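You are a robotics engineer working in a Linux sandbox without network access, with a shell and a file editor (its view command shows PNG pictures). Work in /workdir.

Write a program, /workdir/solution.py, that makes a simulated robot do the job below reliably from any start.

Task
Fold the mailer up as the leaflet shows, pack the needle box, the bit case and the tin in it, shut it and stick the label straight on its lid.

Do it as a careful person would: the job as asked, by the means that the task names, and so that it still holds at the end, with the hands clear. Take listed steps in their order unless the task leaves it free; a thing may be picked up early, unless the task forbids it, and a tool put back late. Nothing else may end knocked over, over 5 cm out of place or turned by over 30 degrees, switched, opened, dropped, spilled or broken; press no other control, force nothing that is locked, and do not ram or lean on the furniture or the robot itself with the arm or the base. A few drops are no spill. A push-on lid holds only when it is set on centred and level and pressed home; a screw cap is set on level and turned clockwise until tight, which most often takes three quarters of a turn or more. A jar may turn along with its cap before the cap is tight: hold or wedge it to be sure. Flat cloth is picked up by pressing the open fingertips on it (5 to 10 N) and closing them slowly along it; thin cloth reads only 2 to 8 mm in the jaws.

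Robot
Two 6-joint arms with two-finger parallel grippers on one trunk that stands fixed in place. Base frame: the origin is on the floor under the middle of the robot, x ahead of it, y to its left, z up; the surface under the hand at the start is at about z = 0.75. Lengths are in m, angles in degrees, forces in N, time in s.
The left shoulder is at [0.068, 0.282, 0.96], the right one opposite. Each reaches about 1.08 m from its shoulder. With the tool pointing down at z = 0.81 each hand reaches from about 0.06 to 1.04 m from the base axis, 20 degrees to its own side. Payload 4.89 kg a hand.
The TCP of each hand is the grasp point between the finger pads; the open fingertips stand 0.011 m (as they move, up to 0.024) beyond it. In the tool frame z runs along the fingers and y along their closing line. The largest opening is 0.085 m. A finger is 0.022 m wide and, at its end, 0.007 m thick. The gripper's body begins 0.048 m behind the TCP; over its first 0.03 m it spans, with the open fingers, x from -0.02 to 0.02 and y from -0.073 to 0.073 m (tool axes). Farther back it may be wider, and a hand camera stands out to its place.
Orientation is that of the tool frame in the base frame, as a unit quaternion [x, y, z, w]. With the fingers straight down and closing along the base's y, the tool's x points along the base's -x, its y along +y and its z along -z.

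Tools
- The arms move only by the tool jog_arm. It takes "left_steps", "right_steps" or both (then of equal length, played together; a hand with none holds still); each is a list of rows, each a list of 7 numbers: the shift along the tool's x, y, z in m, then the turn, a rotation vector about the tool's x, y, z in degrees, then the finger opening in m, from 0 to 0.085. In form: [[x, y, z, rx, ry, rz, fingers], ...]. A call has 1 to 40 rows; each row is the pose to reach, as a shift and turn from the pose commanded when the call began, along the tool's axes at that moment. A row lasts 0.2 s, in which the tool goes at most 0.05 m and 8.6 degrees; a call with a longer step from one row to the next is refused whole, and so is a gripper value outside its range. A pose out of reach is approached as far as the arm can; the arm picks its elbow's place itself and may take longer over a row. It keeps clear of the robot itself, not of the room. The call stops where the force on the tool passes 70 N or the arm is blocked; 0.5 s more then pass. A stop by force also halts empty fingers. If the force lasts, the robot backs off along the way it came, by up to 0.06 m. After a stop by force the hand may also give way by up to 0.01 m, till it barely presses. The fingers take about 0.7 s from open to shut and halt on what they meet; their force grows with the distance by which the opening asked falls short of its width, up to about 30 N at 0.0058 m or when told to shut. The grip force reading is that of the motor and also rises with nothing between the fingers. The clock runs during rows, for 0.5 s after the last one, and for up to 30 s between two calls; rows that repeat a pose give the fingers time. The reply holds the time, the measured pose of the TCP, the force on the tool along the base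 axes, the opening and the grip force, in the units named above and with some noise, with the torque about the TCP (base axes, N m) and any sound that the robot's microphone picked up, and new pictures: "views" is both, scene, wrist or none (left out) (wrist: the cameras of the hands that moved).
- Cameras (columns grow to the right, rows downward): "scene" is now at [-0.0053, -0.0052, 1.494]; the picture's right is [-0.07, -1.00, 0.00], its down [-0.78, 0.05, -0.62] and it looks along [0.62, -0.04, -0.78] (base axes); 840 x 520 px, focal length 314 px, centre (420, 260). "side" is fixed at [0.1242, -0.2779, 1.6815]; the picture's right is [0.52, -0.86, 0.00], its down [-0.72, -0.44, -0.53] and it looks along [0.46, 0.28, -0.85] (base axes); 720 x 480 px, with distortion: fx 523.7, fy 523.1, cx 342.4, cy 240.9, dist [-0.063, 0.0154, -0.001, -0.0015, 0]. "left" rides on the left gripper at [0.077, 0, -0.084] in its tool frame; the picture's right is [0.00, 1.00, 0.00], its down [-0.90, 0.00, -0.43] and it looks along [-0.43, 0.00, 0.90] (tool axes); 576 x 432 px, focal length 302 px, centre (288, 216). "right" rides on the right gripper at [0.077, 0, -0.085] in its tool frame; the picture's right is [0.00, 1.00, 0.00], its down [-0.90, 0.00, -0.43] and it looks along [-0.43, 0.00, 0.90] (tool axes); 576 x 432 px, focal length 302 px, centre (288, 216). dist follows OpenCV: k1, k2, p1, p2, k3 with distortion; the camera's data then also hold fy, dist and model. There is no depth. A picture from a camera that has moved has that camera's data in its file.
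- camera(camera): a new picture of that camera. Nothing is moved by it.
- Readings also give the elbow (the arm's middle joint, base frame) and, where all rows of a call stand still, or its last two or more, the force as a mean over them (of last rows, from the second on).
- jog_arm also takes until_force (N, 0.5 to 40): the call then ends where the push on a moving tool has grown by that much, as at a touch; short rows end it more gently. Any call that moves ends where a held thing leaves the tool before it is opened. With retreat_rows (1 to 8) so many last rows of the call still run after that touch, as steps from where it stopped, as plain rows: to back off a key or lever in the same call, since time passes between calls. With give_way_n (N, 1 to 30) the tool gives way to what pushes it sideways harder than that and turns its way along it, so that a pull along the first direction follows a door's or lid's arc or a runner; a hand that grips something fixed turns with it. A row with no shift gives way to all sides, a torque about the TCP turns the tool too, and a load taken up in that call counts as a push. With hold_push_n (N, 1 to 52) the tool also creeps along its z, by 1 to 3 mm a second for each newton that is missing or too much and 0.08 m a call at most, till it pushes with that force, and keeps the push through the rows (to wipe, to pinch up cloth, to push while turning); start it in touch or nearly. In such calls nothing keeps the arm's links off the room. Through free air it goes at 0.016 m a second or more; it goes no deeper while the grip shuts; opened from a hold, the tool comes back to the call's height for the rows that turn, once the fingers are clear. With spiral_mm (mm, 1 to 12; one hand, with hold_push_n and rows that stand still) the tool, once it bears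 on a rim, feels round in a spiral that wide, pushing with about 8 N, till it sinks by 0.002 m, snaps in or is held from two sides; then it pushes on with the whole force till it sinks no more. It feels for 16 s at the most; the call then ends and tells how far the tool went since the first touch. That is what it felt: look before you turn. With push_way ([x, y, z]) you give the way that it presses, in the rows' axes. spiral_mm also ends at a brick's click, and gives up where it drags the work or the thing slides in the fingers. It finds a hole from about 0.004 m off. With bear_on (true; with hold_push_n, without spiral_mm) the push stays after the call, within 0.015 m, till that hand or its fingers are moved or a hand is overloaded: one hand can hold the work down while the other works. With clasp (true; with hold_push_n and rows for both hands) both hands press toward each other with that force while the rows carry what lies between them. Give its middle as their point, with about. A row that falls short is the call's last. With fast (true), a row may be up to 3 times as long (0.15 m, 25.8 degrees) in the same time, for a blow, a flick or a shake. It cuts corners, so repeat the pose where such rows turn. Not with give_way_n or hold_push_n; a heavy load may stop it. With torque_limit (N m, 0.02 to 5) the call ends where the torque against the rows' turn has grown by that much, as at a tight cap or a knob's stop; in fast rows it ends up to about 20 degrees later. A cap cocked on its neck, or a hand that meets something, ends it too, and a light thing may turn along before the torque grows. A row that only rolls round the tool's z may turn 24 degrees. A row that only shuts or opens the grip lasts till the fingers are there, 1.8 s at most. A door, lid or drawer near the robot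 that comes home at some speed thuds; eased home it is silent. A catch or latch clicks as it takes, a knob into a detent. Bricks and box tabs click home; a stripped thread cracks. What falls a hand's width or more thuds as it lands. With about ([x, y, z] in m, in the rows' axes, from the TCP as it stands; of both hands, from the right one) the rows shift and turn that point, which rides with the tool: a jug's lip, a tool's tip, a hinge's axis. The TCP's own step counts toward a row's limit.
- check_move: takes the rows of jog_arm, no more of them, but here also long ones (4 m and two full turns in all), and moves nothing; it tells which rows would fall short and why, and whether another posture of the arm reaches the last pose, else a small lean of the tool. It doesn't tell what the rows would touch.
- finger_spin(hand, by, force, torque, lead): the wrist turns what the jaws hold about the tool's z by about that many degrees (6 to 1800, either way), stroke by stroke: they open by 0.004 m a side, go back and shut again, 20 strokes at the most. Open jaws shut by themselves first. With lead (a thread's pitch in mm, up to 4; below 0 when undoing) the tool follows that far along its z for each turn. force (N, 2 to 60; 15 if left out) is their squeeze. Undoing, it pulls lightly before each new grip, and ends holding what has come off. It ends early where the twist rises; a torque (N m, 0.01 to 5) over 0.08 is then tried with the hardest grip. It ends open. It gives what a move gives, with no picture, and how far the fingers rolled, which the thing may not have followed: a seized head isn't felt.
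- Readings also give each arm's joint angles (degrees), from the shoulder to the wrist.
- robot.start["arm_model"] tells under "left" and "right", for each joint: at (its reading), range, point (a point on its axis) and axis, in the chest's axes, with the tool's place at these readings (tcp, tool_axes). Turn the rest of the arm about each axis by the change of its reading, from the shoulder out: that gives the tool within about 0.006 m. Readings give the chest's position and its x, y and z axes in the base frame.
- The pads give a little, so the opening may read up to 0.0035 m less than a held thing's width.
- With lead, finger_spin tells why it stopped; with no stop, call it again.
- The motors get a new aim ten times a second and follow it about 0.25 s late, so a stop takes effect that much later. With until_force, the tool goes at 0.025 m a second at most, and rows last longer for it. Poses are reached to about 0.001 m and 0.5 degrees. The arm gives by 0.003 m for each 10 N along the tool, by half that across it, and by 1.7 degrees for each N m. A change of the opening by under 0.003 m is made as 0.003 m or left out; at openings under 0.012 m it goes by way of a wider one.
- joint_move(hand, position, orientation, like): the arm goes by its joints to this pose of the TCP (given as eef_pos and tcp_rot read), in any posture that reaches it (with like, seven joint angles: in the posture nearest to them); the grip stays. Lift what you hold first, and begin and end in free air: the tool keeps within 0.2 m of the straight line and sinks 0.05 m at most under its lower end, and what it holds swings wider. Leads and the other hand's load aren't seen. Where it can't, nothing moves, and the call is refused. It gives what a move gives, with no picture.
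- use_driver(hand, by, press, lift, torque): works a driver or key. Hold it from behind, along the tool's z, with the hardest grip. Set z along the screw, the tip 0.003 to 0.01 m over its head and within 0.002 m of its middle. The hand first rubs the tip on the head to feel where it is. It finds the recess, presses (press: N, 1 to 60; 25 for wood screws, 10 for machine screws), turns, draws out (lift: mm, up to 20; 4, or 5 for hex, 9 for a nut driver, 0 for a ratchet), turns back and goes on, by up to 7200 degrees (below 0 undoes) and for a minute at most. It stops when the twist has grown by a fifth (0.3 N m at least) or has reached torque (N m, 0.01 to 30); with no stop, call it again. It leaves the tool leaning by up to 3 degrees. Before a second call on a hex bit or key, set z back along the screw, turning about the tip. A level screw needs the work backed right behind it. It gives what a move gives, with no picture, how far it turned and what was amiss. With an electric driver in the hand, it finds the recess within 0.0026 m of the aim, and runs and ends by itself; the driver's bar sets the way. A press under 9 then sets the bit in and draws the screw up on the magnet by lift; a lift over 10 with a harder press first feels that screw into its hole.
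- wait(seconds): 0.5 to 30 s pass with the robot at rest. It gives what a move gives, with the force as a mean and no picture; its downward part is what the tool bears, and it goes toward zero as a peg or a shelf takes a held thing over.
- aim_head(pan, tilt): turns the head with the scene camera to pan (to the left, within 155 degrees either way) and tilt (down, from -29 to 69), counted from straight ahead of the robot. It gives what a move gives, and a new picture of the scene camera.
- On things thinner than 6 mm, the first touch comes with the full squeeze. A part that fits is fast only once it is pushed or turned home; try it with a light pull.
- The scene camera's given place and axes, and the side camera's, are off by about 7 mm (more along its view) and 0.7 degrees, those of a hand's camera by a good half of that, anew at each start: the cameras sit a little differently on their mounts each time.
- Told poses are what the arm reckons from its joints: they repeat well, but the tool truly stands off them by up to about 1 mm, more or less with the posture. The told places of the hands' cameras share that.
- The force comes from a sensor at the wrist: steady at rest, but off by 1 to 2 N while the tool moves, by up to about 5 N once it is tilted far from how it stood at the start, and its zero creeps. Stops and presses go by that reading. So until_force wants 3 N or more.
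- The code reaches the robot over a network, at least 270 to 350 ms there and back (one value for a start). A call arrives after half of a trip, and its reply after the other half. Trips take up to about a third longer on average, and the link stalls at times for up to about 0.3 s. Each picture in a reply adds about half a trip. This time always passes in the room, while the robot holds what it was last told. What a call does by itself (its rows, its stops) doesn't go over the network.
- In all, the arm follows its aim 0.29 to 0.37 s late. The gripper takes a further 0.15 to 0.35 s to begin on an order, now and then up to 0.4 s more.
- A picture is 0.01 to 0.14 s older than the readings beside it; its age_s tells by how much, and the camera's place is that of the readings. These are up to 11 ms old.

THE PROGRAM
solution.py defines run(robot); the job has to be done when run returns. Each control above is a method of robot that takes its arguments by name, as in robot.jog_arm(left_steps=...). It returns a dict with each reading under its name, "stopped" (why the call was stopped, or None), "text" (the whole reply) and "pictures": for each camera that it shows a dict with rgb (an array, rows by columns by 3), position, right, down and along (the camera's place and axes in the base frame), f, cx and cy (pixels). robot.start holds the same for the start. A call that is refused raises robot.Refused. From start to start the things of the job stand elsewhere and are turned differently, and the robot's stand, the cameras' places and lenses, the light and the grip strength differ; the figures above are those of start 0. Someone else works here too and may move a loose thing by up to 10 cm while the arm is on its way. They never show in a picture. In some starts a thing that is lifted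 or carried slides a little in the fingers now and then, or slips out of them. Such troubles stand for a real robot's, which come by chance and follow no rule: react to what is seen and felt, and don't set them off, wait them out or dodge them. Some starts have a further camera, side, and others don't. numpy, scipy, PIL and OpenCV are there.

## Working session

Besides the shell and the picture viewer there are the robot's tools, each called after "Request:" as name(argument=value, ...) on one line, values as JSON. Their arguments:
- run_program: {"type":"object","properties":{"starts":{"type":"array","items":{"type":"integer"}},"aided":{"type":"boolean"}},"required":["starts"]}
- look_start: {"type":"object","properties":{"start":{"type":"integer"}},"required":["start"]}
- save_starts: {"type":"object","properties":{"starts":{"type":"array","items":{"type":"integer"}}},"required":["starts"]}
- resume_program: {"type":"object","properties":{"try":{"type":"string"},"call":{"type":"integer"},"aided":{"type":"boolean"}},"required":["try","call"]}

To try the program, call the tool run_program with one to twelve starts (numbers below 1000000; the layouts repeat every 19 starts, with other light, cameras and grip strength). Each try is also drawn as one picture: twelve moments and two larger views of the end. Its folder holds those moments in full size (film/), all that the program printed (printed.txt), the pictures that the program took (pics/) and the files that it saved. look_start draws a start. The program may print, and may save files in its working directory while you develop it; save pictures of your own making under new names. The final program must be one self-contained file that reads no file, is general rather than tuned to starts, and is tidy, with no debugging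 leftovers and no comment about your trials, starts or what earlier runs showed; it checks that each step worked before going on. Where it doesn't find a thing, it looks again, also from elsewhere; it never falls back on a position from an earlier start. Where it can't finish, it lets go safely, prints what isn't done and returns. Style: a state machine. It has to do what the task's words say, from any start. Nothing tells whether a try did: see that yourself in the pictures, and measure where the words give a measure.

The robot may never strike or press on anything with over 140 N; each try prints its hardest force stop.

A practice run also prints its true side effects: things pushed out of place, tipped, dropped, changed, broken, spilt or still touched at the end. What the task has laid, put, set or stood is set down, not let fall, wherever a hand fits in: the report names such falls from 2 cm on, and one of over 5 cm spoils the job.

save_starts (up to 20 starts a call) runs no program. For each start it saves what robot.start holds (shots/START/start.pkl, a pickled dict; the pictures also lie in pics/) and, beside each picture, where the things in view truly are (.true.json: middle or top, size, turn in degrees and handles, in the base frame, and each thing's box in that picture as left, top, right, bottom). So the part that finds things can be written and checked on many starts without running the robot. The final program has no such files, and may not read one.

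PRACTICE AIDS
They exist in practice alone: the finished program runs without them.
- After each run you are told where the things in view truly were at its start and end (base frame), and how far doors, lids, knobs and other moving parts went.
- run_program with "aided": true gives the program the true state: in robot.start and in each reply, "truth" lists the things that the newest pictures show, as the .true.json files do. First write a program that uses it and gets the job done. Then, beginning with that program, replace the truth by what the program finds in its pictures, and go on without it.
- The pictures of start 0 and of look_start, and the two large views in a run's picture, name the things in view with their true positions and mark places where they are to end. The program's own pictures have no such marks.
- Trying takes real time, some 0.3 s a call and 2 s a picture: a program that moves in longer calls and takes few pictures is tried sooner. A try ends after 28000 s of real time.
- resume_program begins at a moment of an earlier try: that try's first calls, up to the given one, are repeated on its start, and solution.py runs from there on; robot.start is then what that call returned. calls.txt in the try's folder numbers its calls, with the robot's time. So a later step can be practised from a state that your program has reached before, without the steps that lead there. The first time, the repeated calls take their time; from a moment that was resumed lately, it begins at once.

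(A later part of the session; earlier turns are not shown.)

```bash
cd /workdir && cat dev/src/b_eyes.py
```

```text
# ---------------------------------------------------------------- seeing

def mirrored(*half):
    return [(r, -t) for r, t in half] + list(half[::-1])


def strip(length, half):
    return mirrored((0, half), (length, half))


def panels_of(angles):
    """The mailer's panels with their outlines, for these crease angles; creases left out are flat."""
    a = defaultdict(float, angles)
    cover = lid(a["lid"], a["wall", 1])
    parts = [(Panel(vec(-98.3, 0, CARD / 2), X, Y, Z), strip(196.6, 54)),
             (long_wall(-1, a["wall", -1]), strip(WALL, 95)), (long_wall(1, a["wall", 1]), strip(67.6, 95)),
             (cover, strip(LID, 87.5)),
             (cover.beyond(LID).folded(a["flap"]), mirrored((0, 82.5), (43, 82.5), (57.5, 77.5), (FLAP, 63)))]
    for side in HAND:
        outer, roll = a["outer", side], a["roll", side]
        parts += [(ear(side, end, a["wall", end], a["ear", side, end]), [(0, 3), (50, 3), (50, 51), (25, 65), (0, 66)])
                  for end in (-1, 1)]
        parts += [(outer_wall(side, outer), strip(68.1, 56)),
                  (outer_wall(side, outer).beyond(68.1).folded(roll / 2), strip(6.7, 51.5)),
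                  (inner_wall(side, outer, roll),
                   mirrored((0, 51.6), (INNER, 48.3), (INNER, 38), (69, 38), (69, 19), (INNER, 19))),
                  (cover.beside(87.5 * side).folded(a["wing", side]),
                   [(0, 3), (20, 8.7), (39.5, 23), (WING, 46.4), (WING, 78.2), (0, 99.8)])]
    return parts


class Shape:
    """The mailer in one state of folding: its faces, and points along their edges.

    Panels that hang on a crease of unknown angle are left out.
    """

    def __init__(self, angles):
        self.faces, edges = [], []
        for panel, outline in panels_of(angles):
            corners = np.array([panel.at(r, t) for r, t in outline])
            if np.isnan(corners).any():
                continue
            skin = CARD / 2 * panel.n
            self.faces += [corners + skin, corners - skin]
            for a, b in zip(corners, np.roll(corners, -1, 0)):
                n = int(np.linalg.norm(b - a) / 7)
                edges += [(a + (b - a) * (i + 1) / (n + 1), unit(b - a), skin) for i in range(n)]
        self.points, self.tangents, self.skins = np.array(edges).transpose(1, 0, 2)


def sample(image, uv):
    uv = np.clip(uv, -9, 9999).astype(np.float32)
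    return cv2.remap(image.astype(np.float32), uv[..., 0], uv[..., 1], cv2.INTER_LINEAR)


def disc(radius):
    return cv2.getStructuringElement(cv2.MORPH_ELLIPSE, (2 * int(radius) + 1,) * 2)


def filled(size, polygons):
    mask = np.zeros(size, np.uint8)
    for polygon in polygons:
        cv2.fillPoly(mask, [np.round(8 * np.clip(polygon, -3000, 3000)).astype(np.int32)], 1, shift=3)
    return mask


class Chart:
    """A square grid on a level plane; its columns run along x and its rows along y."""

    def __init__(self, centre, half, cell, z=TABLE):
        n = int(half / cell)
        self.cell, self.z, self.corner, self.size = cell, z, np.array(centre[:2]) - n * cell, (2 * n + 1,) * 2
        self.points = self.point(np.indices(self.size)[::-1].transpose(1, 2, 0))

    def point(self, uv):
        xy = self.corner + self.cell * np.asarray(uv, float)
        return np.concatenate([xy, np.full((*xy.shape[:-1], 1), self.z)], -1)

    def index(self, points):
        return (points[..., :2] - self.corner) / self.cell


class View:
    """One picture. Its colours are taken against the table's green: warm and cool are 0 there.

    mounts holds each camera's error: its shift, its turn, and the pixels by which it swells the card.
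    """

    def __init__(self, name, picture, mounts):
        self.name, self.mounts = name, mounts
        self.position = 1000 * np.array(picture["position"])
        self.axes = np.column_stack([picture[k] for k in ("right", "down", "along")])
        self.f, self.centre = picture["f"], vec(picture["cx"], picture["cy"]) - 0.5
        rgb = cv2.GaussianBlur(np.asarray(picture["rgb"], np.float32), (0, 0), 0.7) + 4
        warm, cool = np.log(rgb[..., 0] / rgb[..., 1]), np.log(rgb[..., 2] / rgb[..., 1])
        green = (warm < -0.25) & (cool < 0.05) & (cool > -0.45) & (rgb[..., 1] > 40)
        base = np.median(rgb[green], 0) if green.mean() > 0.01 else vec(80, 132, 113)
        self.warm, self.cool = warm - np.log(base[0] / base[1]), cool - np.log(base[2] / base[1])
        self.table = (abs(self.warm) < 0.22) & (abs(self.cool) < 0.14)
        self.card = (abs(self.warm - 0.78) < 0.26) & (abs(self.cool + 0.36) < 0.32)
        self.white = (rgb[..., 2] > 1.3 * base[2]) & (abs(self.warm - 0.48) < 0.16) & (abs(self.cool - 0.12) < 0.16)

    def camera(self, mount=None):
        mount = self.mounts[self.name] if mount is None else mount
        return self.position + self.axes @ mount[:3], self.axes @ Rotation.from_rotvec(np.radians(mount[3:6])).as_matrix()

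    def project(self, points, mount=None):
        position, axes = self.camera(mount)
        d = (points - position) @ axes
        return self.centre + self.f * d[..., :2] / np.maximum(d[..., 2:], 5)

    def scale(self, place):
        """Pixels to the mm there."""
        return self.f / np.linalg.norm(self.position - place.origin)

    def onto(self, chart, image):
        return sample(image, self.project(chart.points))

    def shadow(self, points, z=TABLE):
        """Where the points seem to lie on a level plane."""
        position = self.camera()[0]
        return position + (points - position) * (z - position[2]) / (points[..., 2:] - position[2])

    def silhouette(self, shape, place):
        return filled(self.warm.shape, [self.project(place.world(face)) for face in shape.faces])

    def edges(self, shape, place, reach):
        """Match the shape's outline with steps from card to table within reach (mm).

        Returns the matched points, their outward normals and where they were found, all but the
        first in the picture, and the share of the outline in plain view that was matched.
        """
        mask, uv = self.silhouette(shape, place), self.project(place.world(shape.points))
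        along = self.project(place.world(shape.points + shape.tangents)) - uv
        scale = np.linalg.norm(along, axis=1, keepdims=True) + 1e-9
        normal = along[:, ::-1] * vec(1, -1) / scale
        facing = np.round(sample(mask, (uv - 4 * normal)[None]) - sample(mask, (uv + 4 * normal)[None]))[0]
        normal *= facing[:, None]
        outward = np.sign(((self.project(place.world(shape.points + shape.skins)) - uv) * normal).sum(1, keepdims=True))
        points = shape.points + outward * shape.skins
        uv = self.project(place.world(points))
        span = max(2.0, reach * self.scale(place))
        offsets = np.arange(-span - 3, span + 3.5, 0.5)
        line = uv[:, None] + offsets[:, None] * normal[:, None]
        warm, card, table = sample(self.warm, line) - 0.33, sample(self.card, line) > 0.5, sample(self.table, line) > 0.5
        step = (warm[:, 6:-7] > 0) & (warm[:, 7:-6] <= 0) & card[:, :-13] & table[:, 13:]
        rows, best = np.arange(len(uv)), np.argmin(abs(offsets[6:-7]) + 999 * ~step, 1)
        found = step[rows, best] & (facing != 0)
        before, after = warm[rows, best + 6], warm[rows, best + 7]
        where = uv + (offsets[best + 6] + 0.5 * before / np.maximum(before - after, 1e-6))[:, None] * normal
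        plain = (facing != 0) & (table[:, 0] | table[:, -1]) & (card | table)[:, 0] & (card | table)[:, -1]
        return points[found], normal[found], where[found], found.sum() / max(1, (found | plain).sum())


def search_mailer(view, shape, place, span, yaws):
    """The best place for the shape within span of a first guess, among these yaws."""
    wide, near = Chart(place.origin, 440 + span, 5), Chart(place.origin, 440, 5)
    image, best = view.onto(wide, view.card) - view.onto(wide, view.table), (-np.inf, place)
    for yaw in yaws:
        turned = Place(*place.origin[:2], yaw)
        mask = filled(near.size, [near.index(view.shadow(turned.world(face))) for face in shape.faces])
        scores = cv2.matchTemplate(image, 2 * mask.astype(np.float32) - cv2.dilate(mask, disc(5)), cv2.TM_CCORR)
        _, score, _, at = cv2.minMaxLoc(scores)
        if score > best[0]:
            best = score, Place(*wide.point(np.add(at, near.size[0] // 2))[:2], yaw)
    return best[1]


def fit_mailer(views, shape, place, reaches=(16, 8, 4), calibrate=False):
    """Fit the mailer's place, and if asked the cameras' mounts, to its outline in the views.

    Returns the place and the share of the outline that bears it out.
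    """
    mounts = views[0].mounts
    names = sorted({view.name for view in views}) if calibrate else []
    spread = np.ravel([(2 if name == "scene" else 1) * vec(4, 4, 5, 0.4, 0.4, 0.4, 0.5) for name in names])
    for reach in reaches:
        matches = [view.edges(shape, place, reach) for view in views]
        counts = [len(match[0]) for match in matches]
        if sum(counts) < 20:
            return place, 0.0

        def misses(x):
            trial, tried = Place(*x[:3]), {**mounts, **dict(zip(names, x[3:].reshape(-1, 7)))}
            out = [(x[:3] - start[:3]) / 50, x[3:] / spread]
            for view, (points, normal, where, _) in zip(views, matches):
                mount = tried[view.name]
                miss = ((view.project(trial.world(points), mount) - where) * normal).sum(1) + mount[6]
                out.append(miss / np.hypot(0.5, 0.06 * points[:, 2] * view.scale(place)))
            return np.concatenate(out)

        start = np.concatenate([place.origin[:2], [place.yaw], *[mounts[name] for name in names]])
        x = optimize.least_squares(misses, start, loss="cauchy", f_scale=reach / 3, x_scale="jac", max_nfev=20).x
        place = Place(*x[:3])
        mounts.update(zip(names, x[3:].reshape(-1, 7)))
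    return place, float(np.average([match[3] for match in matches], weights=counts))


def gauge(views, place, angles, crease, candidates):
    """Which of these angles of a crease fits the mailer's silhouette in the views best."""
    evidence = [(1.0 * view.card - view.table - view.white) / view.scale(place) ** 2 for view in views]

    def score(angle):
        shape = Shape({**angles, crease: angle})
        return sum(image[view.silhouette(shape, place) > 0].sum() for view, image in zip(views, evidence))

    return max(candidates, key=score)


Item = namedtuple("Item", "name length width height colour")
NEEDLES = Item("needle box", 78, 44, 18, lambda view: (view.cool > 0.3) & (view.warm < 0.45))
BITS = Item("bit case", 72, 36, 17, lambda view: (view.cool < -0.6) & (abs(view.warm - 0.75) < 0.35))
TIN = Item("tin", 51, 51, 17, lambda view: (view.warm > 1.1) & (view.cool > -0.35))
LABEL = Item("label", 90, 44, 0, lambda view: view.white)


def find(view, item, centre, span, floor=TABLE):
    """The patch of the item's colour and size within span of centre, or None; its x runs along its length."""
    chart = Chart(centre, span + 50, 2 if view.name == "scene" else 0.8, floor + 0.7 * item.height)
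    mask = (view.onto(chart, item.colour(view)) > 0.5).astype(np.uint8)
    mask = cv2.morphologyEx(mask, cv2.MORPH_CLOSE, disc(6 / chart.cell))
    mask = cv2.morphologyEx(ndimage.binary_fill_holes(mask).astype(np.uint8), cv2.MORPH_OPEN, disc(5 / chart.cell))
    least, best, swell = 12 + item.height, None, 0.2 * item.height - chart.cell
    for contour in cv2.findContours(mask, cv2.RETR_EXTERNAL, cv2.CHAIN_APPROX_NONE)[0]:
        middle, (a, b), yaw = cv2.minAreaRect(contour)
        misfit = np.linalg.norm(vec(max(a, b), min(a, b)) * chart.cell - swell - (item.length, item.width))
        if misfit < least and 0 < contour.min() and contour.max() < chart.size[0] - 1:
            least, best = misfit, Place(*chart.point(middle)[:2], wrap(yaw + 90 * (b > a), 180), floor)
    return best


class Bench:
    """The bench from above: where its front edge is, and how much room there is round the flat blank."""

    def __init__(self, view, blank):
        self.chart = chart = Chart(vec(700, 100), 750, 5)
        x, y, flat = chart.points[..., 0], chart.points[..., 1], Shape({})
        own = cv2.dilate(filled(chart.size, [chart.index(blank.world(face)) for face in flat.faces]), disc(2))
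        green = view.onto(chart, view.table) > 0.5
        self.edge = x[0, np.argmax(green[abs(y[:, 0] - 100) < 400].mean(0) > 0.25)]
        taken = cv2.morphologyEx((~green & (own == 0)).astype(np.uint8), cv2.MORPH_OPEN, np.ones((4, 4))) > 0
        self.gaps = ndimage.distance_transform_edt(~taken | (x < self.edge + 15)) * chart.cell
        self.outline = flat.points

    def room(self, points):
        """The least distance from these points to anything that stands on the bench."""
        return float(sample(self.gaps, self.chart.index(np.reshape(points, (1, -1, 3)))).min())

    def footing(self, point):
        """The room round a point, with the bench's edge counted in."""
        return min(self.room(point), 2 * (point[0] - self.edge))

    def route(self, start, goal):
        """Places along the way that keeps the blank clearest of other things."""
        def leg(a, b):
            ends = [vec(*place.origin[:2], goal.yaw + wrap(place.yaw - goal.yaw)) for place in (a, b)]
            count = 1 + int(np.linalg.norm((ends[1] - ends[0]) * (1, 1, 4)) / 12)
            return [Place(*between) for between in np.linspace(*ends, count + 1)[1:]]

        def cost(way):
            return len(way) + sum(max(0, 45 - self.room(place.world(self.outline))) ** 2 for place in way) / 10

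        x, y = start.origin[:2]
        stops = [Place(max(x + dx, min(x, goal.origin[0]) - 20), y + dy, yaw)
                 for dx in (-50, -20, 0, 30) for dy in (0, 40, 80, 130, 200) for yaw in (start.yaw, goal.yaw)]
        return min((leg(start, stop) + leg(stop, goal) for stop in stops), key=cost)


class Watcher:
    """Keeps track of the mailer: self.box is its frame and self.angles holds its creases."""

    def __init__(self, robot):
        self.robot, self.arms = robot, Arms(robot)
        self.mounts, self.angles, self.box = defaultdict(lambda: np.zeros(7)), {}, None

    def view(self, name):
        return View(name, self.robot.camera(camera=name)["pictures"][name], self.mounts)

    def views(self):
        """New pictures from the head and from the hands that are up."""
        return [self.view("scene")] + [self.view(HAND[side]) for side in HAND if self.arms.tip(side)[2] > TABLE + 150]

    def sight(self, views):
        """The mailer's place in the views; it is searched for if it is not where it was."""
        shape = Shape(self.angles)
        place, share = fit_mailer(views, shape, self.box)
        if share < 0.8:
            guess = search_mailer(views[0], shape, self.box, 150, self.box.yaw + np.arange(-45, 46, 3))
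            place, share = max((place, share), fit_mailer(views, shape, guess), key=lambda fit: fit[1])
        self.note(f"sight {share:.2f}", place=place)
        if share < 0.55:
            raise Trouble("the mailer is not in sight")
        return place

    def locate(self):
        views = self.views()
        self.box = self.sight(views)
        return views

    def confirm(self):
        """Make sure that the mailer has stayed where it was last seen."""
        place, before = self.sight(self.views()), self.box
        if place.offset(before) > 7:
            self.box = place
            raise Trouble("the mailer has moved")

    def measure(self, crease, candidates):
        """Find the mailer again and the angle of one of its creases."""
        self.angles[crease] = UNKNOWN
        views = self.locate()
        self.angles[crease] = gauge(views, self.box, self.angles, crease, candidates)
        self.box = self.sight(views)
        self.note(f"gauge {crease} {self.angles[crease]}")
        return self.angles[crease]

    def note(self, text, side=None, place=None):
        pass
```

```bash
cd /workdir && cat dev/src/c_fold.py
```

```text
# ---------------------------------------------------------------- hand work

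class Folder(Watcher):
    """The hand work on the mailer, all in its frame."""

    def rest_pose(self, side):
        """Out of the way, with the hand's camera on the mailer."""
        return self.box.pose(vec(225 * side, -45, 190), vec(0.35 * side, 0, 1), -Y, self.arms.aim[side].gap)

    def withdraw(self, poses):
        """Lift the hands out of the work and take them to these poses."""
        arms = self.arms
        for side in poses:
            arms.unbear(side)
        arms.both({side: [arms.shifted(side, max(0, TABLE + 135 - arms.aim[side].p[2]) * Z), pose]
                   for side, pose in poses.items()})

    def retire(self, *sides):
        self.withdraw({side: self.rest_pose(side) for side in sides or HAND})

    def stand_back(self):
        """Give the head a free view of the bench."""
        self.withdraw({side: Place(500, -600 * side, 0).pose(250 * Z, Z, -X, OPEN) for side in HAND})

    def slide(self, way, diagonal):
        """Stand the fingertips in two opposite notches of the flat blank and take it along the way."""
        arms = self.arms

        def poses(*stations):
            return {side: [place.pose(side * vec(NOTCH[0] + slack, diagonal * (NOTCH[1] + slack), 0) + z * Z, Z, -Y)
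                           for place, slack, z in stations] for side in HAND}

        arms.both(poses((self.box, 7, 120), (self.box, 7, 28)))
        self.confirm()
        arms.both(poses((self.box, 7, 4)), until_force=6)
        arms.both(poses((self.box, 7, -2), (self.box, 7, -2)), speed=3)
        self.note("to slide", -1)
        if max(arms.tip(side)[2] for side in HAND) > TABLE + 1.2:
            raise Trouble("the fingertips are not down in the notches")
        arms.both(poses((self.box, 0, -2), *[(place, 0, -2) for place in way]), speed=7, spin=2)
        self.box = way[-1]
        self.note("slid", 1)
        arms.both(poses((self.box, 4, -2), (self.box, 4, 30)), speed=10)
        self.retire()

    def hold(self, side, spot, up, cam, gap, force=40, height=CARD):
        """Press the mailer to the table with the fingertips."""
        low = height + 4 + 11 * np.hypot(*unit(up)[:2])
        self.arms.arrive(side, *[self.box.pose(vec(*spot, z), up, cam, gap) for z in (120, 85)])
        self.arms.go(side, self.box.pose(vec(*spot, low), up, cam, gap), until_force=12)
        self.confirm()
        self.arms.bear(side, force)

    def hold_inside(self, side):
        self.hold(side, (41 * side, -5), Z, side * X - Y, 20)

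    def pinch_pose(self, panel, r, t, slant, cam, gap=0.0, place=None):
        """Jaws on both faces of a panel, their tips at (r, t), the hand slanted in its plane."""
        up = cos(slant) * panel.u + sin(slant) * panel.e
        across = cam * (cos(slant) * panel.e - sin(slant) * panel.u)
        return (place or self.box).pose(panel.at(r, t), up, across, gap, max(gap, CARD))

    def push_pose(self, panel, r, t, up, cam):
        """Shut fingertips against the outer face of a panel."""
        R = tool_axes(up, cam)
        reach = 11 * abs(panel.n @ R[:, 0]) + 6.5 * abs(panel.n @ R[:, 1])
        return self.box.pose(panel.at(r, t, -CARD / 2 - reach), up, cam)

    def pry(self, side, panel_at, length, t):
        """Raise a flat panel by pressing the back of the fingers on its edge and following its arc."""
        arms, flat = self.arms, panel_at(0)

        def against(a, squeeze, floor):
            return self.box.pose(panel_at(a).at(length - squeeze, t, -CARD / 2) + 5.3 * flat.u + floor * Z, Z, -Y)

        arms.arrive(side, against(0, -6, 100), against(0, -6, 14), against(0, -6, 3))
        if not arms.touch(side, 9):
            raise Trouble("no table under the fingers")
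        floor = self.box.local(arms.tip(side))[2] - 0.2
        arc = [against(0, s, floor) for s in (-1, 1, 3, 5, 5)]
        arc += [against(a, np.interp(a, (0, 15, 38, 62), (5, 6, 6, 2)), floor - np.interp(a, (38, 62, 90), (0, 4, 12)))
                for a in (1, 2.5, 4.5, *steps(4.5, 50, 3.5), *steps(50, 96, 6))]
        arms.go(side, *arc, *[arc[-1]] * 4)
        self.note(f"pried {floor:.1f}", side)
        arms.go(side, arms.shifted(side, self.box.R @ (length * flat.u - 8 * Z)), speed=15)

    def seize(self, side, pose, wide, overlap):
        """Slip the jaws over a free panel and shut them; pose(gap) is where they are to hold it."""
        arms = self.arms

        def short(distance, gap):
            there = pose(gap)
            return there._replace(p=there.p - distance * there.R[:, 2])

        arms.arrive(side, short(overlap + 16, wide))
        self.note("to seize", side)
        arms.go(side, short(11, wide), until_force=10)
        arms.go(side, *[short(11, 12)] * 4, short(5, 12), pose(12), pose(0))
        if not 1.0 < arms.grip(side, 0) < 6:
            raise Trouble("the panel is not between the jaws")

    def raise_wall(self, side, end):
        """Take a long wall by an ear and fold it far over, so that it springs back to upright."""
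        arms = self.arms

        def pose(a, gap=0.0):
            bent = np.interp(a, (0, 30, 90, 127, 150), (48, 36, 6, -14, -32))
            return self.pinch_pose(ear(side, end, a, bent), 18, 26, 30, 1, gap)

        self.hold(-side, (-10 * side, 82 * end), Z - 0.45 * side * X, -side * X, 24)
        self.angles["ear", side, end] = UNKNOWN
        self.pry(side, partial(ear, side, end, 0), EAR, 27)
        self.seize(side, partial(pose, 0), 36, 40)
        self.retire(-side)
        self.angles["wall", end] = UNKNOWN
        arms.go(side, *map(pose, steps(0, 151, 6)))
        arms.wait(8)
        self.note("wall over", side)
        arms.go(side, *map(pose, steps(151, 88, 7)))
        arms.go(side, *[pose(88, 30)] * 3)
        arms.go(side, arms.backed(side, 55))

    def fold_ear(self, side, end):
        """Sweep an ear round against its wall with a low fingertip; it springs back to square."""
        def pose(a):
            late = np.interp(a, (50, 115), (0, 1))
            lean = vec(-0.11 * side, -0.25, 0.12) if end > 0 else 0.18 * Y
            return self.push_pose(ear(side, end, 88, a), 35, 17, vec(0.77 * side, 0, 0.62) + late * lean, 0.6 * late * Z - Y)

        arms, first = self.arms, pose(-42)
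        self.angles["ear", side, end] = UNKNOWN
        arms.arrive(side, first._replace(p=first.p + self.box.R @ vec(50 * side, 0, 70)), first)
        arms.go(side, *map(pose, steps(-42, 168, 8.5)))
        arms.wait(3)
        self.note("ear over", side)
        arms.go(side, *map(pose, steps(168, 60, 14)))
        arms.go(side, arms.shifted(side, self.box.R @ vec(45 * side, 0, 85)))

    def square_wall(self, side, end):
        """Draw a long wall upright by its folded ear, till the ear stands on the base."""
        arms = self.arms

        def pose(a, gap=0.0):
            return self.pinch_pose(ear(side, end, a, 90), 28, 46, 78 - 16 * end, -end, gap)

        self.seize(side, partial(pose, 80), 26, 24)
        arms.move({side: [pose(a) for a in steps(80, 93, 1.3)]}, until_force=5)
        arms.grip(side, 22)
        arms.go(side, arms.backed(side, 42))
        self.angles.update({("ear", side, end): 90, ("wall", end): 88})

    def raise_side(self, side):
        """Crease the foot of a side wall; it is left leaning outward."""
        arms = self.arms

        def pose(outer, roll, gap=0.0):
            return self.pinch_pose(inner_wall(side, outer, roll), 38, 0, 0, -1, gap)

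        self.angles["roll", side] = UNKNOWN
        self.pry(side, partial(inner_wall, side, 0), INNER, 0)
        self.seize(side, partial(pose, 0, 48), 46, 31)
        self.angles["outer", side] = UNKNOWN
        arms.go(side, *[pose(a, np.interp(a, (0, 30, 80), (48, 22, 8))) for a in steps(0, 80, 6)])
        arms.go(side, *[pose(a, np.interp(a, (40, 80), (22, 8))) for a in steps(80, 42, 8)], *[pose(42, 22, 36)] * 3)
        arms.go(side, arms.backed(side, 45))
        self.note("side let go", side)

    def roll_side(self, side):
        """One finger rolls the inner wall over the ears while the other backs the outer wall."""
        arms = self.arms

        def pose(roll, off=0.0):
            panel = inner_wall(side, np.interp(roll, (22, 70, 92), (42, 72, 90)), roll)
            lean, backing = np.interp(roll, (70, 100, 170), (44, 20, 0)), np.interp(roll, (70, 92, 125), (138, 104, 99.8))
            up, across = sin(lean) * side * X + cos(lean) * Z, cos(lean) * side * X - sin(lean) * Z
            finger = panel.at(45, 0, -CARD / 2 - PAD / 2 * abs(panel.n @ across) - off)
            gap = (backing - side * finger[0]) / cos(lean) - PAD / 2 if roll > 70 else 71
            return self.box.pose(finger + (gap + PAD) / 2 * across, up, -Y, gap)

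        start = pose(22, 22)
        arms.arrive(side, start._replace(p=start.p + self.box.R @ vec(15 * side, 0, 35)), start)
        arms.go(side, pose(22, 11), *map(pose, steps(18, 70, 4)))
        self.note("rolled 70", side)
        for stage in (70, 92, 2.5), (92, 175, 5):
            arms.go(side, *map(pose, steps(*stage)), until_force=25)
            self.note(f"rolled {stage[1]}", side)
        if arms.opening(side) > 24:
            raise Trouble("the inner wall did not roll in")

    def seat_tabs(self, side):
        """The inner fingertip edges the tabs toward their slots; after each bit the palm presses the wall's top."""
        arms, before = self.arms, self.arms.clicks

        def pose(x, z):
            return self.box.pose(vec(x * side, 30, z), vec(min(0, 95.5 - x) * side, -36, 68), -Y, 16)

        arms.go(side, pose(94, 26), pose(94, 18), speed=8, spin=5)
        for x in (*np.arange(95.0, 103.0, 0.7), *np.arange(93.95, 103.0, 0.7)):
            arms.go(side, *[pose(x, 18)] * 3, pose(x, 10), *[pose(x, 2)] * 3)
            self.note(f"peck {x:.1f}", side)
            if arms.clicks > before:
                break
        arms.go(side, *[pose(95, 20)] * 2, speed=8)
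        arms.grip(side, 30)
        arms.go(side, arms.backed(side, 80))
        if arms.clicks == before:
            raise Trouble("the tabs did not click home")
        self.angles.update({("outer", side): 90, ("roll", side): 180})

    def fold_wing(self, side):
        """Sweep a wing round against the lid; it springs back to square."""
        def pose(a):
            return self.push_pose(wing(side, a), 40, 42, vec(0.82 * side, 0.35 * min(0, cos(a + 20)), 0.57), -Y)

        arms, first = self.arms, pose(-16)
        self.angles["wing", side] = UNKNOWN
        arms.arrive(side, first._replace(p=first.p + self.box.R @ vec(70 * side, 0, 25)), first)
        arms.go(side, *map(pose, steps(-16, 170, 7.8)))
        arms.wait(3)
        arms.go(side, *map(pose, steps(170, 60, 14)))
        arms.go(side, arms.shifted(side, self.box.R @ vec(60 * side, 0, 40)))

    def hold_rim(self, side):
        """Press on the outer edge of a side wall's top, clear of the lid's way."""
        self.hold(side, (104.5 * side, 0), vec(0.4 * side, 0, 1), side * X, 56, 30, 65)

    def fold_flap(self, side):
        """Press on the flap's edge and lead it down along its arc."""
        def pose(a, squeeze):
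            edge = flap(a).at(FLAP - squeeze, 0, -CARD / 2)
            return self.box.pose(edge + np.interp(a, (0, 80, 110), (-1, 3, -2)) * Y, vec(0.2 * side, 0, 1), -Y)

        arms = self.arms
        self.angles["flap"] = UNKNOWN
        arms.arrive(side, pose(0, -45)._replace(p=self.rest_pose(side).p + 95 * Z), pose(0, -45), pose(0, -10))
        arms.go(side, *[pose(a, np.interp(a, (0, 6, 30, 70), (2, 4, 4, 0))) for a in steps(0, 108, 3.3)], speed=5)
        self.note("flap over", side)
        arms.go(side, arms.shifted(side, 75 * Z), speed=15)

    def fold_lid(self, side):
        """Break the lid's crease from behind."""
        def pose(a):
            return self.push_pose(lid(a), 88, 0, vec(0.15 * side, 0, 1), side * X)

        arms, first = self.arms, pose(-9)
        self.angles["lid"] = UNKNOWN
        arms.arrive(side, first._replace(p=self.rest_pose(side).p + 80 * Z), first._replace(p=first.p + 95 * Z), first)
        arms.go(side, *map(pose, steps(-9, 62, 4)))
        arms.go(side, *map(pose, steps(62, 30, 8)))
        arms.go(side, arms.shifted(side, 45 * Z))
        self.note("lid let go", side)

    def shut_lid(self, side):
        """One finger leads the lid down while the other tucks the flap in behind the front wall."""
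        arms = self.arms

        def straddle(a, bent, rise=0.0):
            back, front = lid(a).at(LID - 24, 0, -CARD / 2), flap(bent, a).at(30, 0, -CARD / 2)
            up = unit(np.cross(front - back, X))
            return self.box.pose((back + front) / 2 + rise * up, up, side * X, np.linalg.norm(front - back))

        def press(a):
            lean = np.interp(a, (68, 86), (22, 0))
            tip = lid(a).at(LID - 24, 0, -CARD / 2) - 30 * vec(0, cos(lean), sin(lean))
            return self.box.pose(tip, vec(0, -sin(lean), cos(lean)), side * X, 60)

        arms.arrive(side, straddle(42, 62, 45), straddle(42, 62, 20))
        arms.go(side, straddle(42, 62), speed=5)
        arms.go(side, *[straddle(46, b) for b in steps(62, 120, 4)], *[straddle(46, 120)] * 2)
        self.note("flap in", side)
        arms.go(side, *[straddle(a, np.interp(a, (58, 68), (120, 112))) for a in steps(46, 68, 2)])
        self.note("lid 68", side)
        arms.go(side, *[press(68)] * 3, *map(press, steps(68, 86, 2)), speed=4, spin=3)
        arms.touch(side, 14, 10)
        arms.wait(10)
        self.note("lid home", side)
        arms.go(side, arms.shifted(side, 60 * Z), speed=6)
```

```bash
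cd /workdir && cat dev/src/d_pack.py dev/src/e_label.py
```

```text
class Packer(Folder):
    """The left hand's work with the things to be packed."""

    def __init__(self, robot):
        super().__init__(robot)
        self.places, self.load = {}, None

    def seek(self, item):
        """Look for a thing on the bench: with the head, then with the left hand from several places."""
        self.stand_back()
        place = find(self.view("scene"), item, vec(600, 300), 350)
        for spot in (vec(520, 620), vec(740, 620), vec(740, 330), vec(520, 330), vec(520, 40)):
            if place is None:
                self.arms.go(-1, Place(*spot, 0).pose(300 * Z, Z, -X, OPEN))
                place = find(self.view("left"), item, spot, 230)
        if place is None:
            raise Trouble(f"the {item.name} is not in sight")
        return place

    @staticmethod
    def grip_pose(item, place, z, gap=0.0):
        """Jaws across the width of a thing, leaning away from the lid once it is in the box."""
        return place.pose(z * Z, Z - 0.12 * X, -X, gap, item.width)

    def pick(self, item, z, attempt):
        """Close in on a thing by the hand's camera and grip it with the fingertips z above the table."""
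        arms, wide = self.arms, item.width + (22, 14, 28)[attempt % 3]
        place = self.places.pop(item, None) or self.seek(item)
        for height in (130, 45, 45, 45, 45):
            arms.arrive(-1, self.grip_pose(item, place, height, wide))
            before, place = place, find(self.view("left"), item, place.origin, 130)
            self.note(f"saw {item.name}", place=place)
            if place is None:
                raise Trouble(f"the {item.name} is not where it was")
            yaw = (0, 50, -50)[attempt % 3] if item is TIN else place.yaw
            place = Place(*place.origin[:2], yaw if height > 45 else before.yaw + wrap(yaw - before.yaw, 180))
            if height == 45 and place.offset(before) < 8:
                break
        arms.go(-1, self.grip_pose(item, place, 28, wide))
        arms.go(-1, self.grip_pose(item, place, z, wide), until_force=8)
        if abs(arms.grip(-1, 0) - item.width + 1) > 5:
            raise Trouble(f"the {item.name} is not between the jaws")
        self.load = item, place, z
        self.carry(arms.shifted(-1, 23 * Z), speed=12)

    def carry(self, *poses, speed=28):
        item = self.load[0]
        self.arms.go(-1, *poses, holding=True, speed=speed, spin=6)
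        if self.arms.opening(-1) < item.width - 8:
            raise Trouble(f"the {item.name} has slipped out")

    def lower(self, place, z, clearance):
        """Let the load down till it stands, at the lowest with the fingertips at z, and let go of it."""
        arms, item = self.arms, self.load[0]
        arms.move({-1: [self.grip_pose(item, place, z)]}, speed=2.5, holding=True, until_force=3.5)
        self.note(f"set {item.name}", -1)
        arms.grip(-1, item.width + clearance)
        self.load = None
        arms.go(-1, arms.shifted(-1, 26 * Z), speed=12)

    def set_down(self, place):
        item, _, z = self.load
        self.carry(self.grip_pose(item, place, z + 23), self.grip_pose(item, place, z + 9))
        self.lower(place, z - 2, 18)
        self.places[item] = place

    def put_in(self, x, z):
        """Carry the load low to the box, over its wall and down to its floor at x."""
        item, _, depth = self.load

        def at(x):
            return Place(*self.box.world(vec(x, 3, 0))[:2], self.box.yaw + 90)

        self.carry(*[self.grip_pose(item, at(u), depth + height)
                     for u, height in ((-215, 23), (-165, 82), (x, 82), (x, 26))])
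        self.lower(at(x), z, 4)

    def inside(self, item):
        """Look into the box; where the thing lies in it, or None."""
        self.arms.arrive(-1, self.arms.shifted(-1, max(0, TABLE + 125 - self.arms.aim[-1].p[2]) * Z),
                         self.box.pose(vec(0, 0, 125), Z - 0.12 * Y, -Y, 50))
        place = find(self.view("left"), item, self.box.origin, 90, TABLE + CARD)
        self.note(f"inside {item.name}", place=place)
        spot = place and self.box.local(place.origin)[:2]
        return spot if place and (abs(spot) < (80, 45)).all() else None

    def push_aside(self, item, spot, x):
        """Shove a thing from its spot along the floor of the box to x, with the back of the shut fingers."""
        arms, behind = self.arms, np.sign(x) * (item.width / 2 + 12.5)
        start = spot[0] - behind - 4 * np.sign(x)

        def pose(u, z):
            return self.box.pose(vec(u, spot[1], z), Z - 0.12 * Y, -Y)

        arms.go(-1, *[pose(start, 110)] * 2, pose(start, 30))
        arms.go(-1, pose(start, 9), until_force=6)
        arms.go(-1, *[pose(x - behind, 9)] * 2, speed=4)
        arms.go(-1, pose(x - behind - 6 * np.sign(x), 10), speed=4)


class Labeller(Packer):
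    """The work with the label: the right hand carries it, the left one presses it on."""

    def __init__(self, robot):
        super().__init__(robot)
        self.feeder, self.slant = None, 0.0

    def label_pose(self, label, gap=0.0, rise=0.0, back=0.0, aside=0.0, shift=0.0):
        """Jaws on the overhanging corner at the right end of a label; that end is bent up between them."""
        end = Panel(vec(27 + shift, 0, rise), X, Y, Z).folded(45)
        pose = self.pinch_pose(Panel(end.at(0, 0, aside), end.u, end.e, end.n), 5, -14, self.slant, -1, gap, label)
        return pose._replace(p=pose.p - back * pose.R[:, 2])

    @staticmethod
    def find_label(view, centre, span, z):
        """The label's frame, with its x toward the robot's right, or None."""
        place = find(view, LABEL, centre, span, z)
        return place and Place(*place.origin[:2], wrap(place.yaw + 90, 180) - 90, z)

    def label_on_lid(self):
        self.arms.arrive(-1, self.box.pose(vec(0, -5, 160), Z, -Y, OPEN))
        label = self.find_label(self.view("left"), self.box.origin, 70, TABLE + SHUT)
        self.note("label on lid", place=label)
        return label

    def take_label(self, label):
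        arms, pose = self.arms, partial(self.label_pose, label)
        self.slant = float(np.clip(-25 - 0.8 * (label.yaw + 90), -35, 0))
        arms.arrive(1, pose(32, 50, 50), pose(32, 0, 40, -10))
        arms.go(1, pose(32, 0, 2, -10), until_force=6)
        arms.go(1, *[pose(14, 0, 2, -6)] * 3, pose(14, 2, 1, -3), pose(14, 4, 1, -2))
        arms.grip(1, 0)
        self.note("label pinched", 1)
        arms.go(1, pose(0, 14), speed=3)
        arms.go(1, pose(0, 72), speed=6)
        self.note("label lifted", 1)

    def lay_label(self):
        """Land the label's hanging end in its place, lower the rest about it, pin it down and let go."""
        arms, spot = self.arms, Place(*self.box.world(vec(20, 0, 0))[:2], self.box.yaw, TABLE + SHUT)

        def pose(rise):
            return self.label_pose(spot, 0, rise, shift=np.sqrt(77 ** 2 - min(rise, 59) ** 2) - 77)

        arms.arrive(1, pose(74), speed=20, spin=4)
        self.note("label over lid", 1)
        arms.go(1, *map(pose, steps(74, 8, 3)))
        self.note("label laid", 1)
        self.dab(spot, (-32, -12))
        arms.go(1, *[self.label_pose(spot, 14, 8, 0, 7)] * 4)
        arms.go(1, arms.shifted(1, 30 * spot.R[:, 0]), speed=2)
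        self.note("drawn off", 1)
        arms.go(1, arms.backed(1, 60))

    def dab(self, label, spots):
        """Press the label on at these points along it."""
        for x in spots:
            self.arms.arrive(-1, *[label.pose(vec(x, 0, z), vec(-0.25, 0, 1), -X, 18) for z in (30, 7)])
            self.arms.bear(-1, 8)
            self.note(f"pressed {x}", -1)
            self.arms.unbear(-1)
```

```bash
cd /workdir && cat dev/src/f_job.py dev/src/z_dev.py
```

```text
# ---------------------------------------------------------------- the state machine

class Job(Labeller):
    """One method for each state. It does its step and checks it; it may name another state to go on with."""

    def __init__(self, robot):
        super().__init__(robot)
        self.attempt = 0

    def survey(self):
        """Find the blank and the label, and work out the cameras' errors from several views of the blank."""
        self.mounts.clear()
        self.stand_back()
        self.robot.aim_head(pan=(8, 0, 15, -8)[self.attempt % 4], tilt=52)
        views, flat = [self.view("scene")], Shape({})
        guess = search_mailer(views[0], flat, Place(600, 0, 0), 300, np.arange(-180, 180, 3))
        guess, share = fit_mailer(views, flat, guess)
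        if share < 0.55:
            raise Trouble("the mailer is not in sight")
        square = Place(*guess.origin[:2], -90)
        for y, a in ((-20, 0), (40, 65), (110, 125)):
            self.arms.both({side: [square.pose(vec(150 * side, y, 175), Z, vec(side * sin(a), -cos(a), 0), OPEN)]
                            for side in HAND})
            views += map(self.view, HAND.values())
        self.box, share = fit_mailer(views, flat, guess, (20, 10, 5, 3), calibrate=True)
        self.note(f"calibrated {share:.2f}", place=self.box)
        if share < 0.85:
            raise Trouble("the views of the mailer do not agree")
        self.feeder = self.find_label(views[0], vec(650, -350), 300, TABLE + FEEDER)
        if self.feeder is None:
            raise Trouble("the label is not in sight")

    def overview(self):
        """A free view of the bench, its map, and the place where both hands have room to fold."""
        self.stand_back()
        scene = self.view("scene")
        bench = Bench(scene, self.sight([scene]))
        x, feeder = np.clip(bench.edge + 120, 465, 660), self.feeder.world(61 * Y)
        return scene, bench, Place(x, max(120, feeder[1] + 430 - 0.4 * abs(feeder[0] - x)), -86)

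    def clear(self):
        scene, bench, goal = self.overview()
        limit = max(goal.origin[1], self.box.origin[1]) + 375
        for item in NEEDLES, BITS, TIN:
            self.places[item] = find(scene, item, vec(600, 300), 350) or self.seek(item)
        near = [item for item in (NEEDLES, BITS, TIN) if self.places[item].origin[1] < limit]
        if not near:
            return None
        item = near[self.attempt // 2 % len(near)]
        spots = [vec(x, y, TABLE) for x in np.arange(bench.edge + 75, 800, 10) for y in limit + np.arange(35, 190, 15)]
        spot = min(spots, key=lambda spot: 50 * max(0, 65 - bench.room(spot)) + 2 * spot[1]
                   + np.linalg.norm(spot - self.places[item].origin))
        self.pick(item, 6, self.attempt)
        self.set_down(Place(*spot[:2], 0))
        return "clear"

    def square(self):
        _, bench, goal = self.overview()
        self.retire()
        self.locate()
        distance = self.box.offset(goal)
        if distance > 12:
            way = bench.route(self.box, goal)
            self.slide(way, max(HAND, key=lambda diagonal: min(
                bench.footing(place.world(side * vec(NOTCH[0], diagonal * NOTCH[1], 0)))
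                for place in (self.box, *way) for side in HAND)))
            self.locate()
        if self.box.offset(goal) > max(22, distance - 20):
            raise Trouble("the blank did not follow")
        return "square" if self.box.offset(goal) > 22 else None

    def wall(self, end):
        self.locate()
        self.raise_wall(-end, end)
        self.retire()
        self.angles.update({("ear", side, end): -15 for side in HAND})
        if self.measure(("wall", end), range(0, 89, 4)) < 65:
            raise Trouble("the wall does not stand")

    def ears(self, side):
        self.locate()
        self.hold_inside(-side)
        for end in -1, 1:
            if self.angles["ear", side, end] != 90:
                self.fold_ear(side, end)
        for end in -1, 1:
            self.square_wall(side, end)
        self.retire()

    def side(self, side):
        self.locate()
        self.hold_inside(-side)
        if ("outer", side) not in self.angles:
            self.raise_side(side)
        self.roll_side(side)
        self.seat_tabs(side)
        self.retire()
        if self.measure(("outer", side), range(0, 101, 10)) < 80:
            raise Trouble("the side wall has sprung back")

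    def pack(self, item, grip, drop, goal):
        """Grip is the fingertips' height on the thing; it is set down at drop along the box and pushed to goal."""
        self.locate()
        spot = self.inside(item) if self.attempt else None
        if spot is None:
            self.retire(-1)
            self.pick(item, grip, self.attempt)
            self.put_in(drop, grip + 1 if drop != goal else 19)
            spot = self.inside(item)
        if spot is not None and drop != goal:
            self.push_aside(item, spot, goal)
            spot = self.inside(item)
        self.retire()
        if spot is None:
            raise Trouble(f"the {item.name} is not in the box")

    def wing(self, side):
        self.locate()
        self.hold(-side, (4, -8), vec(-0.3 * side, -0.25, 1), -Y, 0, 30, CARD + TIN.height)
        self.fold_wing(side)
        self.retire()
        if self.measure(("wing", side), range(0, 121, 5)) < 75:
            raise Trouble("the wing has sprung back")

    def flap(self):
        self.locate()
        self.hold_rim(1)
        self.fold_flap(-1)
        self.arms.go(-1, self.rest_pose(-1)._replace(p=self.rest_pose(-1).p + 60 * Z))
        self.retire()
        if self.measure("flap", range(0, 61, 5)) < 35:
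            raise Trouble("the flap has sprung back")

    def lid(self):
        self.locate()
        self.hold_rim(1)
        if "lid" not in self.angles:
            self.fold_lid(-1)
        self.shut_lid(-1)
        self.retire()
        self.angles["flap"] = 88
        if self.measure("lid", range(10, 95, 3)) < 84:
            raise Trouble("the lid does not stay shut")

    def label(self):
        self.locate()
        self.arms.arrive(1, self.feeder.pose(vec(0, 0, 110), Z, -Y, OPEN))
        label = self.find_label(self.view("right"), self.feeder.origin, 60, TABLE + FEEDER)
        self.note("saw label", place=label)
        if label is None:
            if self.label_on_lid():
                return None
            self.stand_back()
            self.feeder = self.find_label(self.view("scene"), vec(650, -350), 300, TABLE + FEEDER) or self.feeder
            raise Trouble("the label is not on the feeder")
        self.take_label(label)
        self.arms.go(-1, self.box.pose(vec(-170, -40, 160), vec(-0.25, 0, 1), -X, 18))
        self.lay_label()
        self.retire()

    def smooth(self):
        self.locate()
        label = self.label_on_lid()
        if label is None:
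            raise Trouble("the label is not on the lid")
        self.dab(label, (-33, -16, 0, 16, 33))
        self.retire()
        if self.measure("lid", range(10, 95, 3)) < 84:
            raise Trouble("the lid has come open")

    def let_go(self):
        """Put down what is carried, open the jaws, back them off and lift the hands out of the work."""
        arms = self.arms
        for side in HAND:
            arms.resync(side)
        if self.load and arms.opening(-1) > self.load[0].width - 8:
            item, place, z = self.load
            if arms.tip(-1)[2] > TABLE + 45 or np.linalg.norm(self.box.local(arms.tip(-1))[:2]) < 100:
                self.carry(arms.shifted(-1, (TABLE + z + 82 - arms.tip(-1)[2]) * Z), self.grip_pose(item, place, z + 82))
            self.set_down(place)
        self.load = None
        for side in HAND:
            if side not in arms.bearing and arms.tip(side)[2] < TABLE + 150:
                gap = arms.opening(side) + 12 if arms.opening(side) > 1 else 0
                arms.move({side: [arms.aim[side]._replace(gap=min(gap, OPEN))] * 3 + [arms.backed(side, 50, min(gap, OPEN))]},
                          speed=15)
        self.retire() if self.box else self.stand_back()


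State = namedtuple("State", "goal action then")
STATES = {
    "survey": State("find the mailer and the label", Job.survey, "clear"),
    "clear": State("move the things out of the way", Job.clear, "square"),
    "square": State("slide the blank to a free place", Job.square, "front wall"),
    "front wall": State("raise the front wall", partial(Job.wall, end=-1), "back wall"),
    "back wall": State("raise the back wall", partial(Job.wall, end=1), "left ears"),
    "left ears": State("fold the left ears in", partial(Job.ears, side=-1), "right ears"),
    "right ears": State("fold the right ears in", partial(Job.ears, side=1), "right side"),
    "right side": State("roll and lock the right wall", partial(Job.side, side=1), "left side"),
    "left side": State("roll and lock the left wall", partial(Job.side, side=-1), "needles"),
    "needles": State("pack the needle box", partial(Job.pack, item=NEEDLES, grip=6, drop=-22, goal=-53), "bits"),
    "bits": State("pack the bit case", partial(Job.pack, item=BITS, grip=6, drop=26, goal=57), "tin"),
    "tin": State("pack the tin", partial(Job.pack, item=TIN, grip=8, drop=4, goal=4), "right wing"),
    "right wing": State("fold the lid's right wing", partial(Job.wing, side=1), "left wing"),
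    "left wing": State("fold the lid's left wing", partial(Job.wing, side=-1), "flap"),
    "flap": State("fold the tuck flap", Job.flap, "lid"),
    "lid": State("shut the lid", Job.lid, "label"),
    "label": State("lay the label on the lid", Job.label, "smooth"),
    "smooth": State("press the label on", Job.smooth, None),
}
ATTEMPTS, STEPS = 4, 60


def work(job, state):
    """Run the states. After a trouble the hands let go and the state begins anew. Returns the state left undone."""
    for _ in range(STEPS):
        if state is None or job.attempt == ATTEMPTS:
            break
        job.note(f"STATE {state}")
        try:
            state, job.attempt = STATES[state].action(job) or STATES[state].then, 0
        except (Trouble, job.robot.Refused) as trouble:
            print(f"Could not {STATES[state].goal}: {trouble}")
            job.note("trouble", -1)
            job.attempt += 1
            try:
                job.let_go()
            except (Trouble, job.robot.Refused) as trouble:
                print(f"Could not get the hands clear: {trouble}")
    return state


def run(robot):
    state = work(Job(robot), "survey")
    if state is None:
        print("The mailer is folded, packed, shut and labelled.")
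    while state:
        print(f"Not done: {STATES[state].goal}")
        state = STATES[state].then

# ---- dev harness: logs the truth beside what the program sees; the program itself never uses it
import builtins, json, time, traceback
def print(*a):
    with open('log.txt','a') as f: builtins.print(*a,file=f)
LOCAL={'mailer':(0,0),'mailer back wall':(0,54),'mailer front wall':(0,-54),'mailer left outer wall':(-98.3,0),'mailer right outer wall':(98.3,0)}
def short(n): return ''.join(w[0] for w in n.split()[1:]).upper()
class Tap:
    def __init__(s,r,n=0): s.r=r; s.n=n; s.T={}; s.start=r.start; s.Refused=r.Refused; s.snd=[]
    def __getattr__(s,name):
        f=getattr(s.r,name)
        def g(**k):
            s.n+=1; r=f(**k)
            if name=='camera': s.T.update({t['name']:t for t in r.get('truth',[])})
            if r.get('heard'): s.snd.append(str(r['heard']))
            if r.get('stopped') and not k.get('until_force'): s.snd.append('STOP:'+r['stopped'][:70])
            return r
        return g
def P3(p): return p and [*p.origin.round(2).tolist()[:2],round(float(p.yaw),2),float(p.origin[2])]
def I(a): return str(np.round(a).astype(int).tolist()).replace(' ','')
class DevJob(Job):
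    prev={}; last=''
    def true_box(s):
        T=s.robot.T; m=T.get('mailer')
        if not m: return None
        AB=[(LOCAL[n],np.array(T[n].get('pivot',T[n]['centre'])[:2])*1000) for n in LOCAL if n in T]
        A,B=np.array(AB).transpose(1,0,2); a=A-A.mean(0); b=B-B.mean(0)
        th=np.degrees(np.arctan2((a[:,0]*b[:,1]-a[:,1]*b[:,0]).sum(),(a*b).sum())) if len(A)>3 else m['yaw']
        return Place(*(B.mean(0)-turn(Z,th)[:2,:2]@A.mean(0)),th)
    def view(s,name):
        if name=='scene': s.robot.T={}
        return Job.view(s,name)
    def turned(s):
        o=[]
        for n,t in s.robot.T.items():
            if 'now' in t and abs(t['now']-s.prev.get(n,0))>1.9: o.append(f"{short(n)}={t['now']:.0f}"); s.prev[n]=t['now']
        o+=s.robot.snd; s.robot.snd=[]
        return o
    def note(s,text,side=None,place=None):
        a=s.arms; r=s.robot; head=f"[{a.reply['clock']:.0f}|{r.n}] {text}"
        if text.startswith('STATE'):
            with open('states.txt','a') as f: f.write(json.dumps(dict(n=r.n,state=text[6:],attempt=s.attempt,box=P3(s.box),feeder=P3(s.feeder),angles=[[k,float(v)] for k,v in s.angles.items()],mounts={k:v.round(3).tolist() for k,v in s.mounts.items()},places={i.name:P3(p) for i,p in s.places.items()}))+'\n')
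            return print(head)
        if side:
            if AIDED and not (text.startswith(('peck','pressed')) and not r.snd): s.view('scene')
            t=s.true_box(); o=[]
            if t and s.box and t.offset(s.box)>2: o.append('M'+I([*s.box.local(t.origin)[:2],wrap(t.yaw-s.box.yaw)]))
            if 'label' in text or 'drawn' in text:
                l=r.T.get('label')
                if l: o.append(f"lab{I(s.box.local(np.array(l['centre'])*1000))} y{l['yaw']-s.box.yaw:.0f} t{l['tilt']}")
            if s.box: print(head,HAND[side][0]+I(s.box.local(a.tip(side))),'F'+I(a.force(side)@s.box.R),f'g{a.opening(side):.0f}',*o,*s.turned())
            return
        o=[]
        if text.startswith(('sight','calibrated')):
            t=s.true_box(); o=['err',*t.local(place.origin)[:2].round(1),round(wrap(place.yaw-t.yaw),1)] if t else ['at',*P3(place)[:3]]
        elif text.startswith(('saw','inside','label on')):
            t=r.T.get('label' if 'label' in text else text.split(' ',1)[1])
            if place is None: o=['NONE']
            elif not text.startswith('saw'): o=['at',I([*s.box.local(place.origin)[:2],wrap(place.yaw-s.box.yaw,90)])]
            if t and place: o+=['err',I([*(place.origin[:2]-np.array(t['centre'][:2])*1000),wrap(place.yaw-t['yaw'],180)*('tin' not in text)])]
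            elif t: o+=['true',I(s.box.local(np.array(t['centre'])*1000)),t['tilt']]
        print(head,*o,*s.turned())
RESUME=None
def run(robot):
    global AIDED
    AIDED='truth' in robot.start; job=DevJob(Tap(robot,RESUME['n'] if RESUME else 0)); state='survey'
    if RESUME:
        R=RESUME; state=R['state']; job.attempt=R['attempt']; job.box=Place(*R['box']); job.feeder=Place(*R['feeder'])
        job.angles={tuple(k) if type(k)==list else k:v for k,v in R['angles']}; job.mounts.update({k:np.array(v) for k,v in R['mounts'].items()})
        job.places={i:Place(*R['places'][i.name]) for i in(NEEDLES,BITS,TIN) if i.name in R['places']}
    try: left=work(job,state)
    except Exception: left='CRASH'; print(traceback.format_exc())
    print('END',left); builtins.print('left undone:',left)
```

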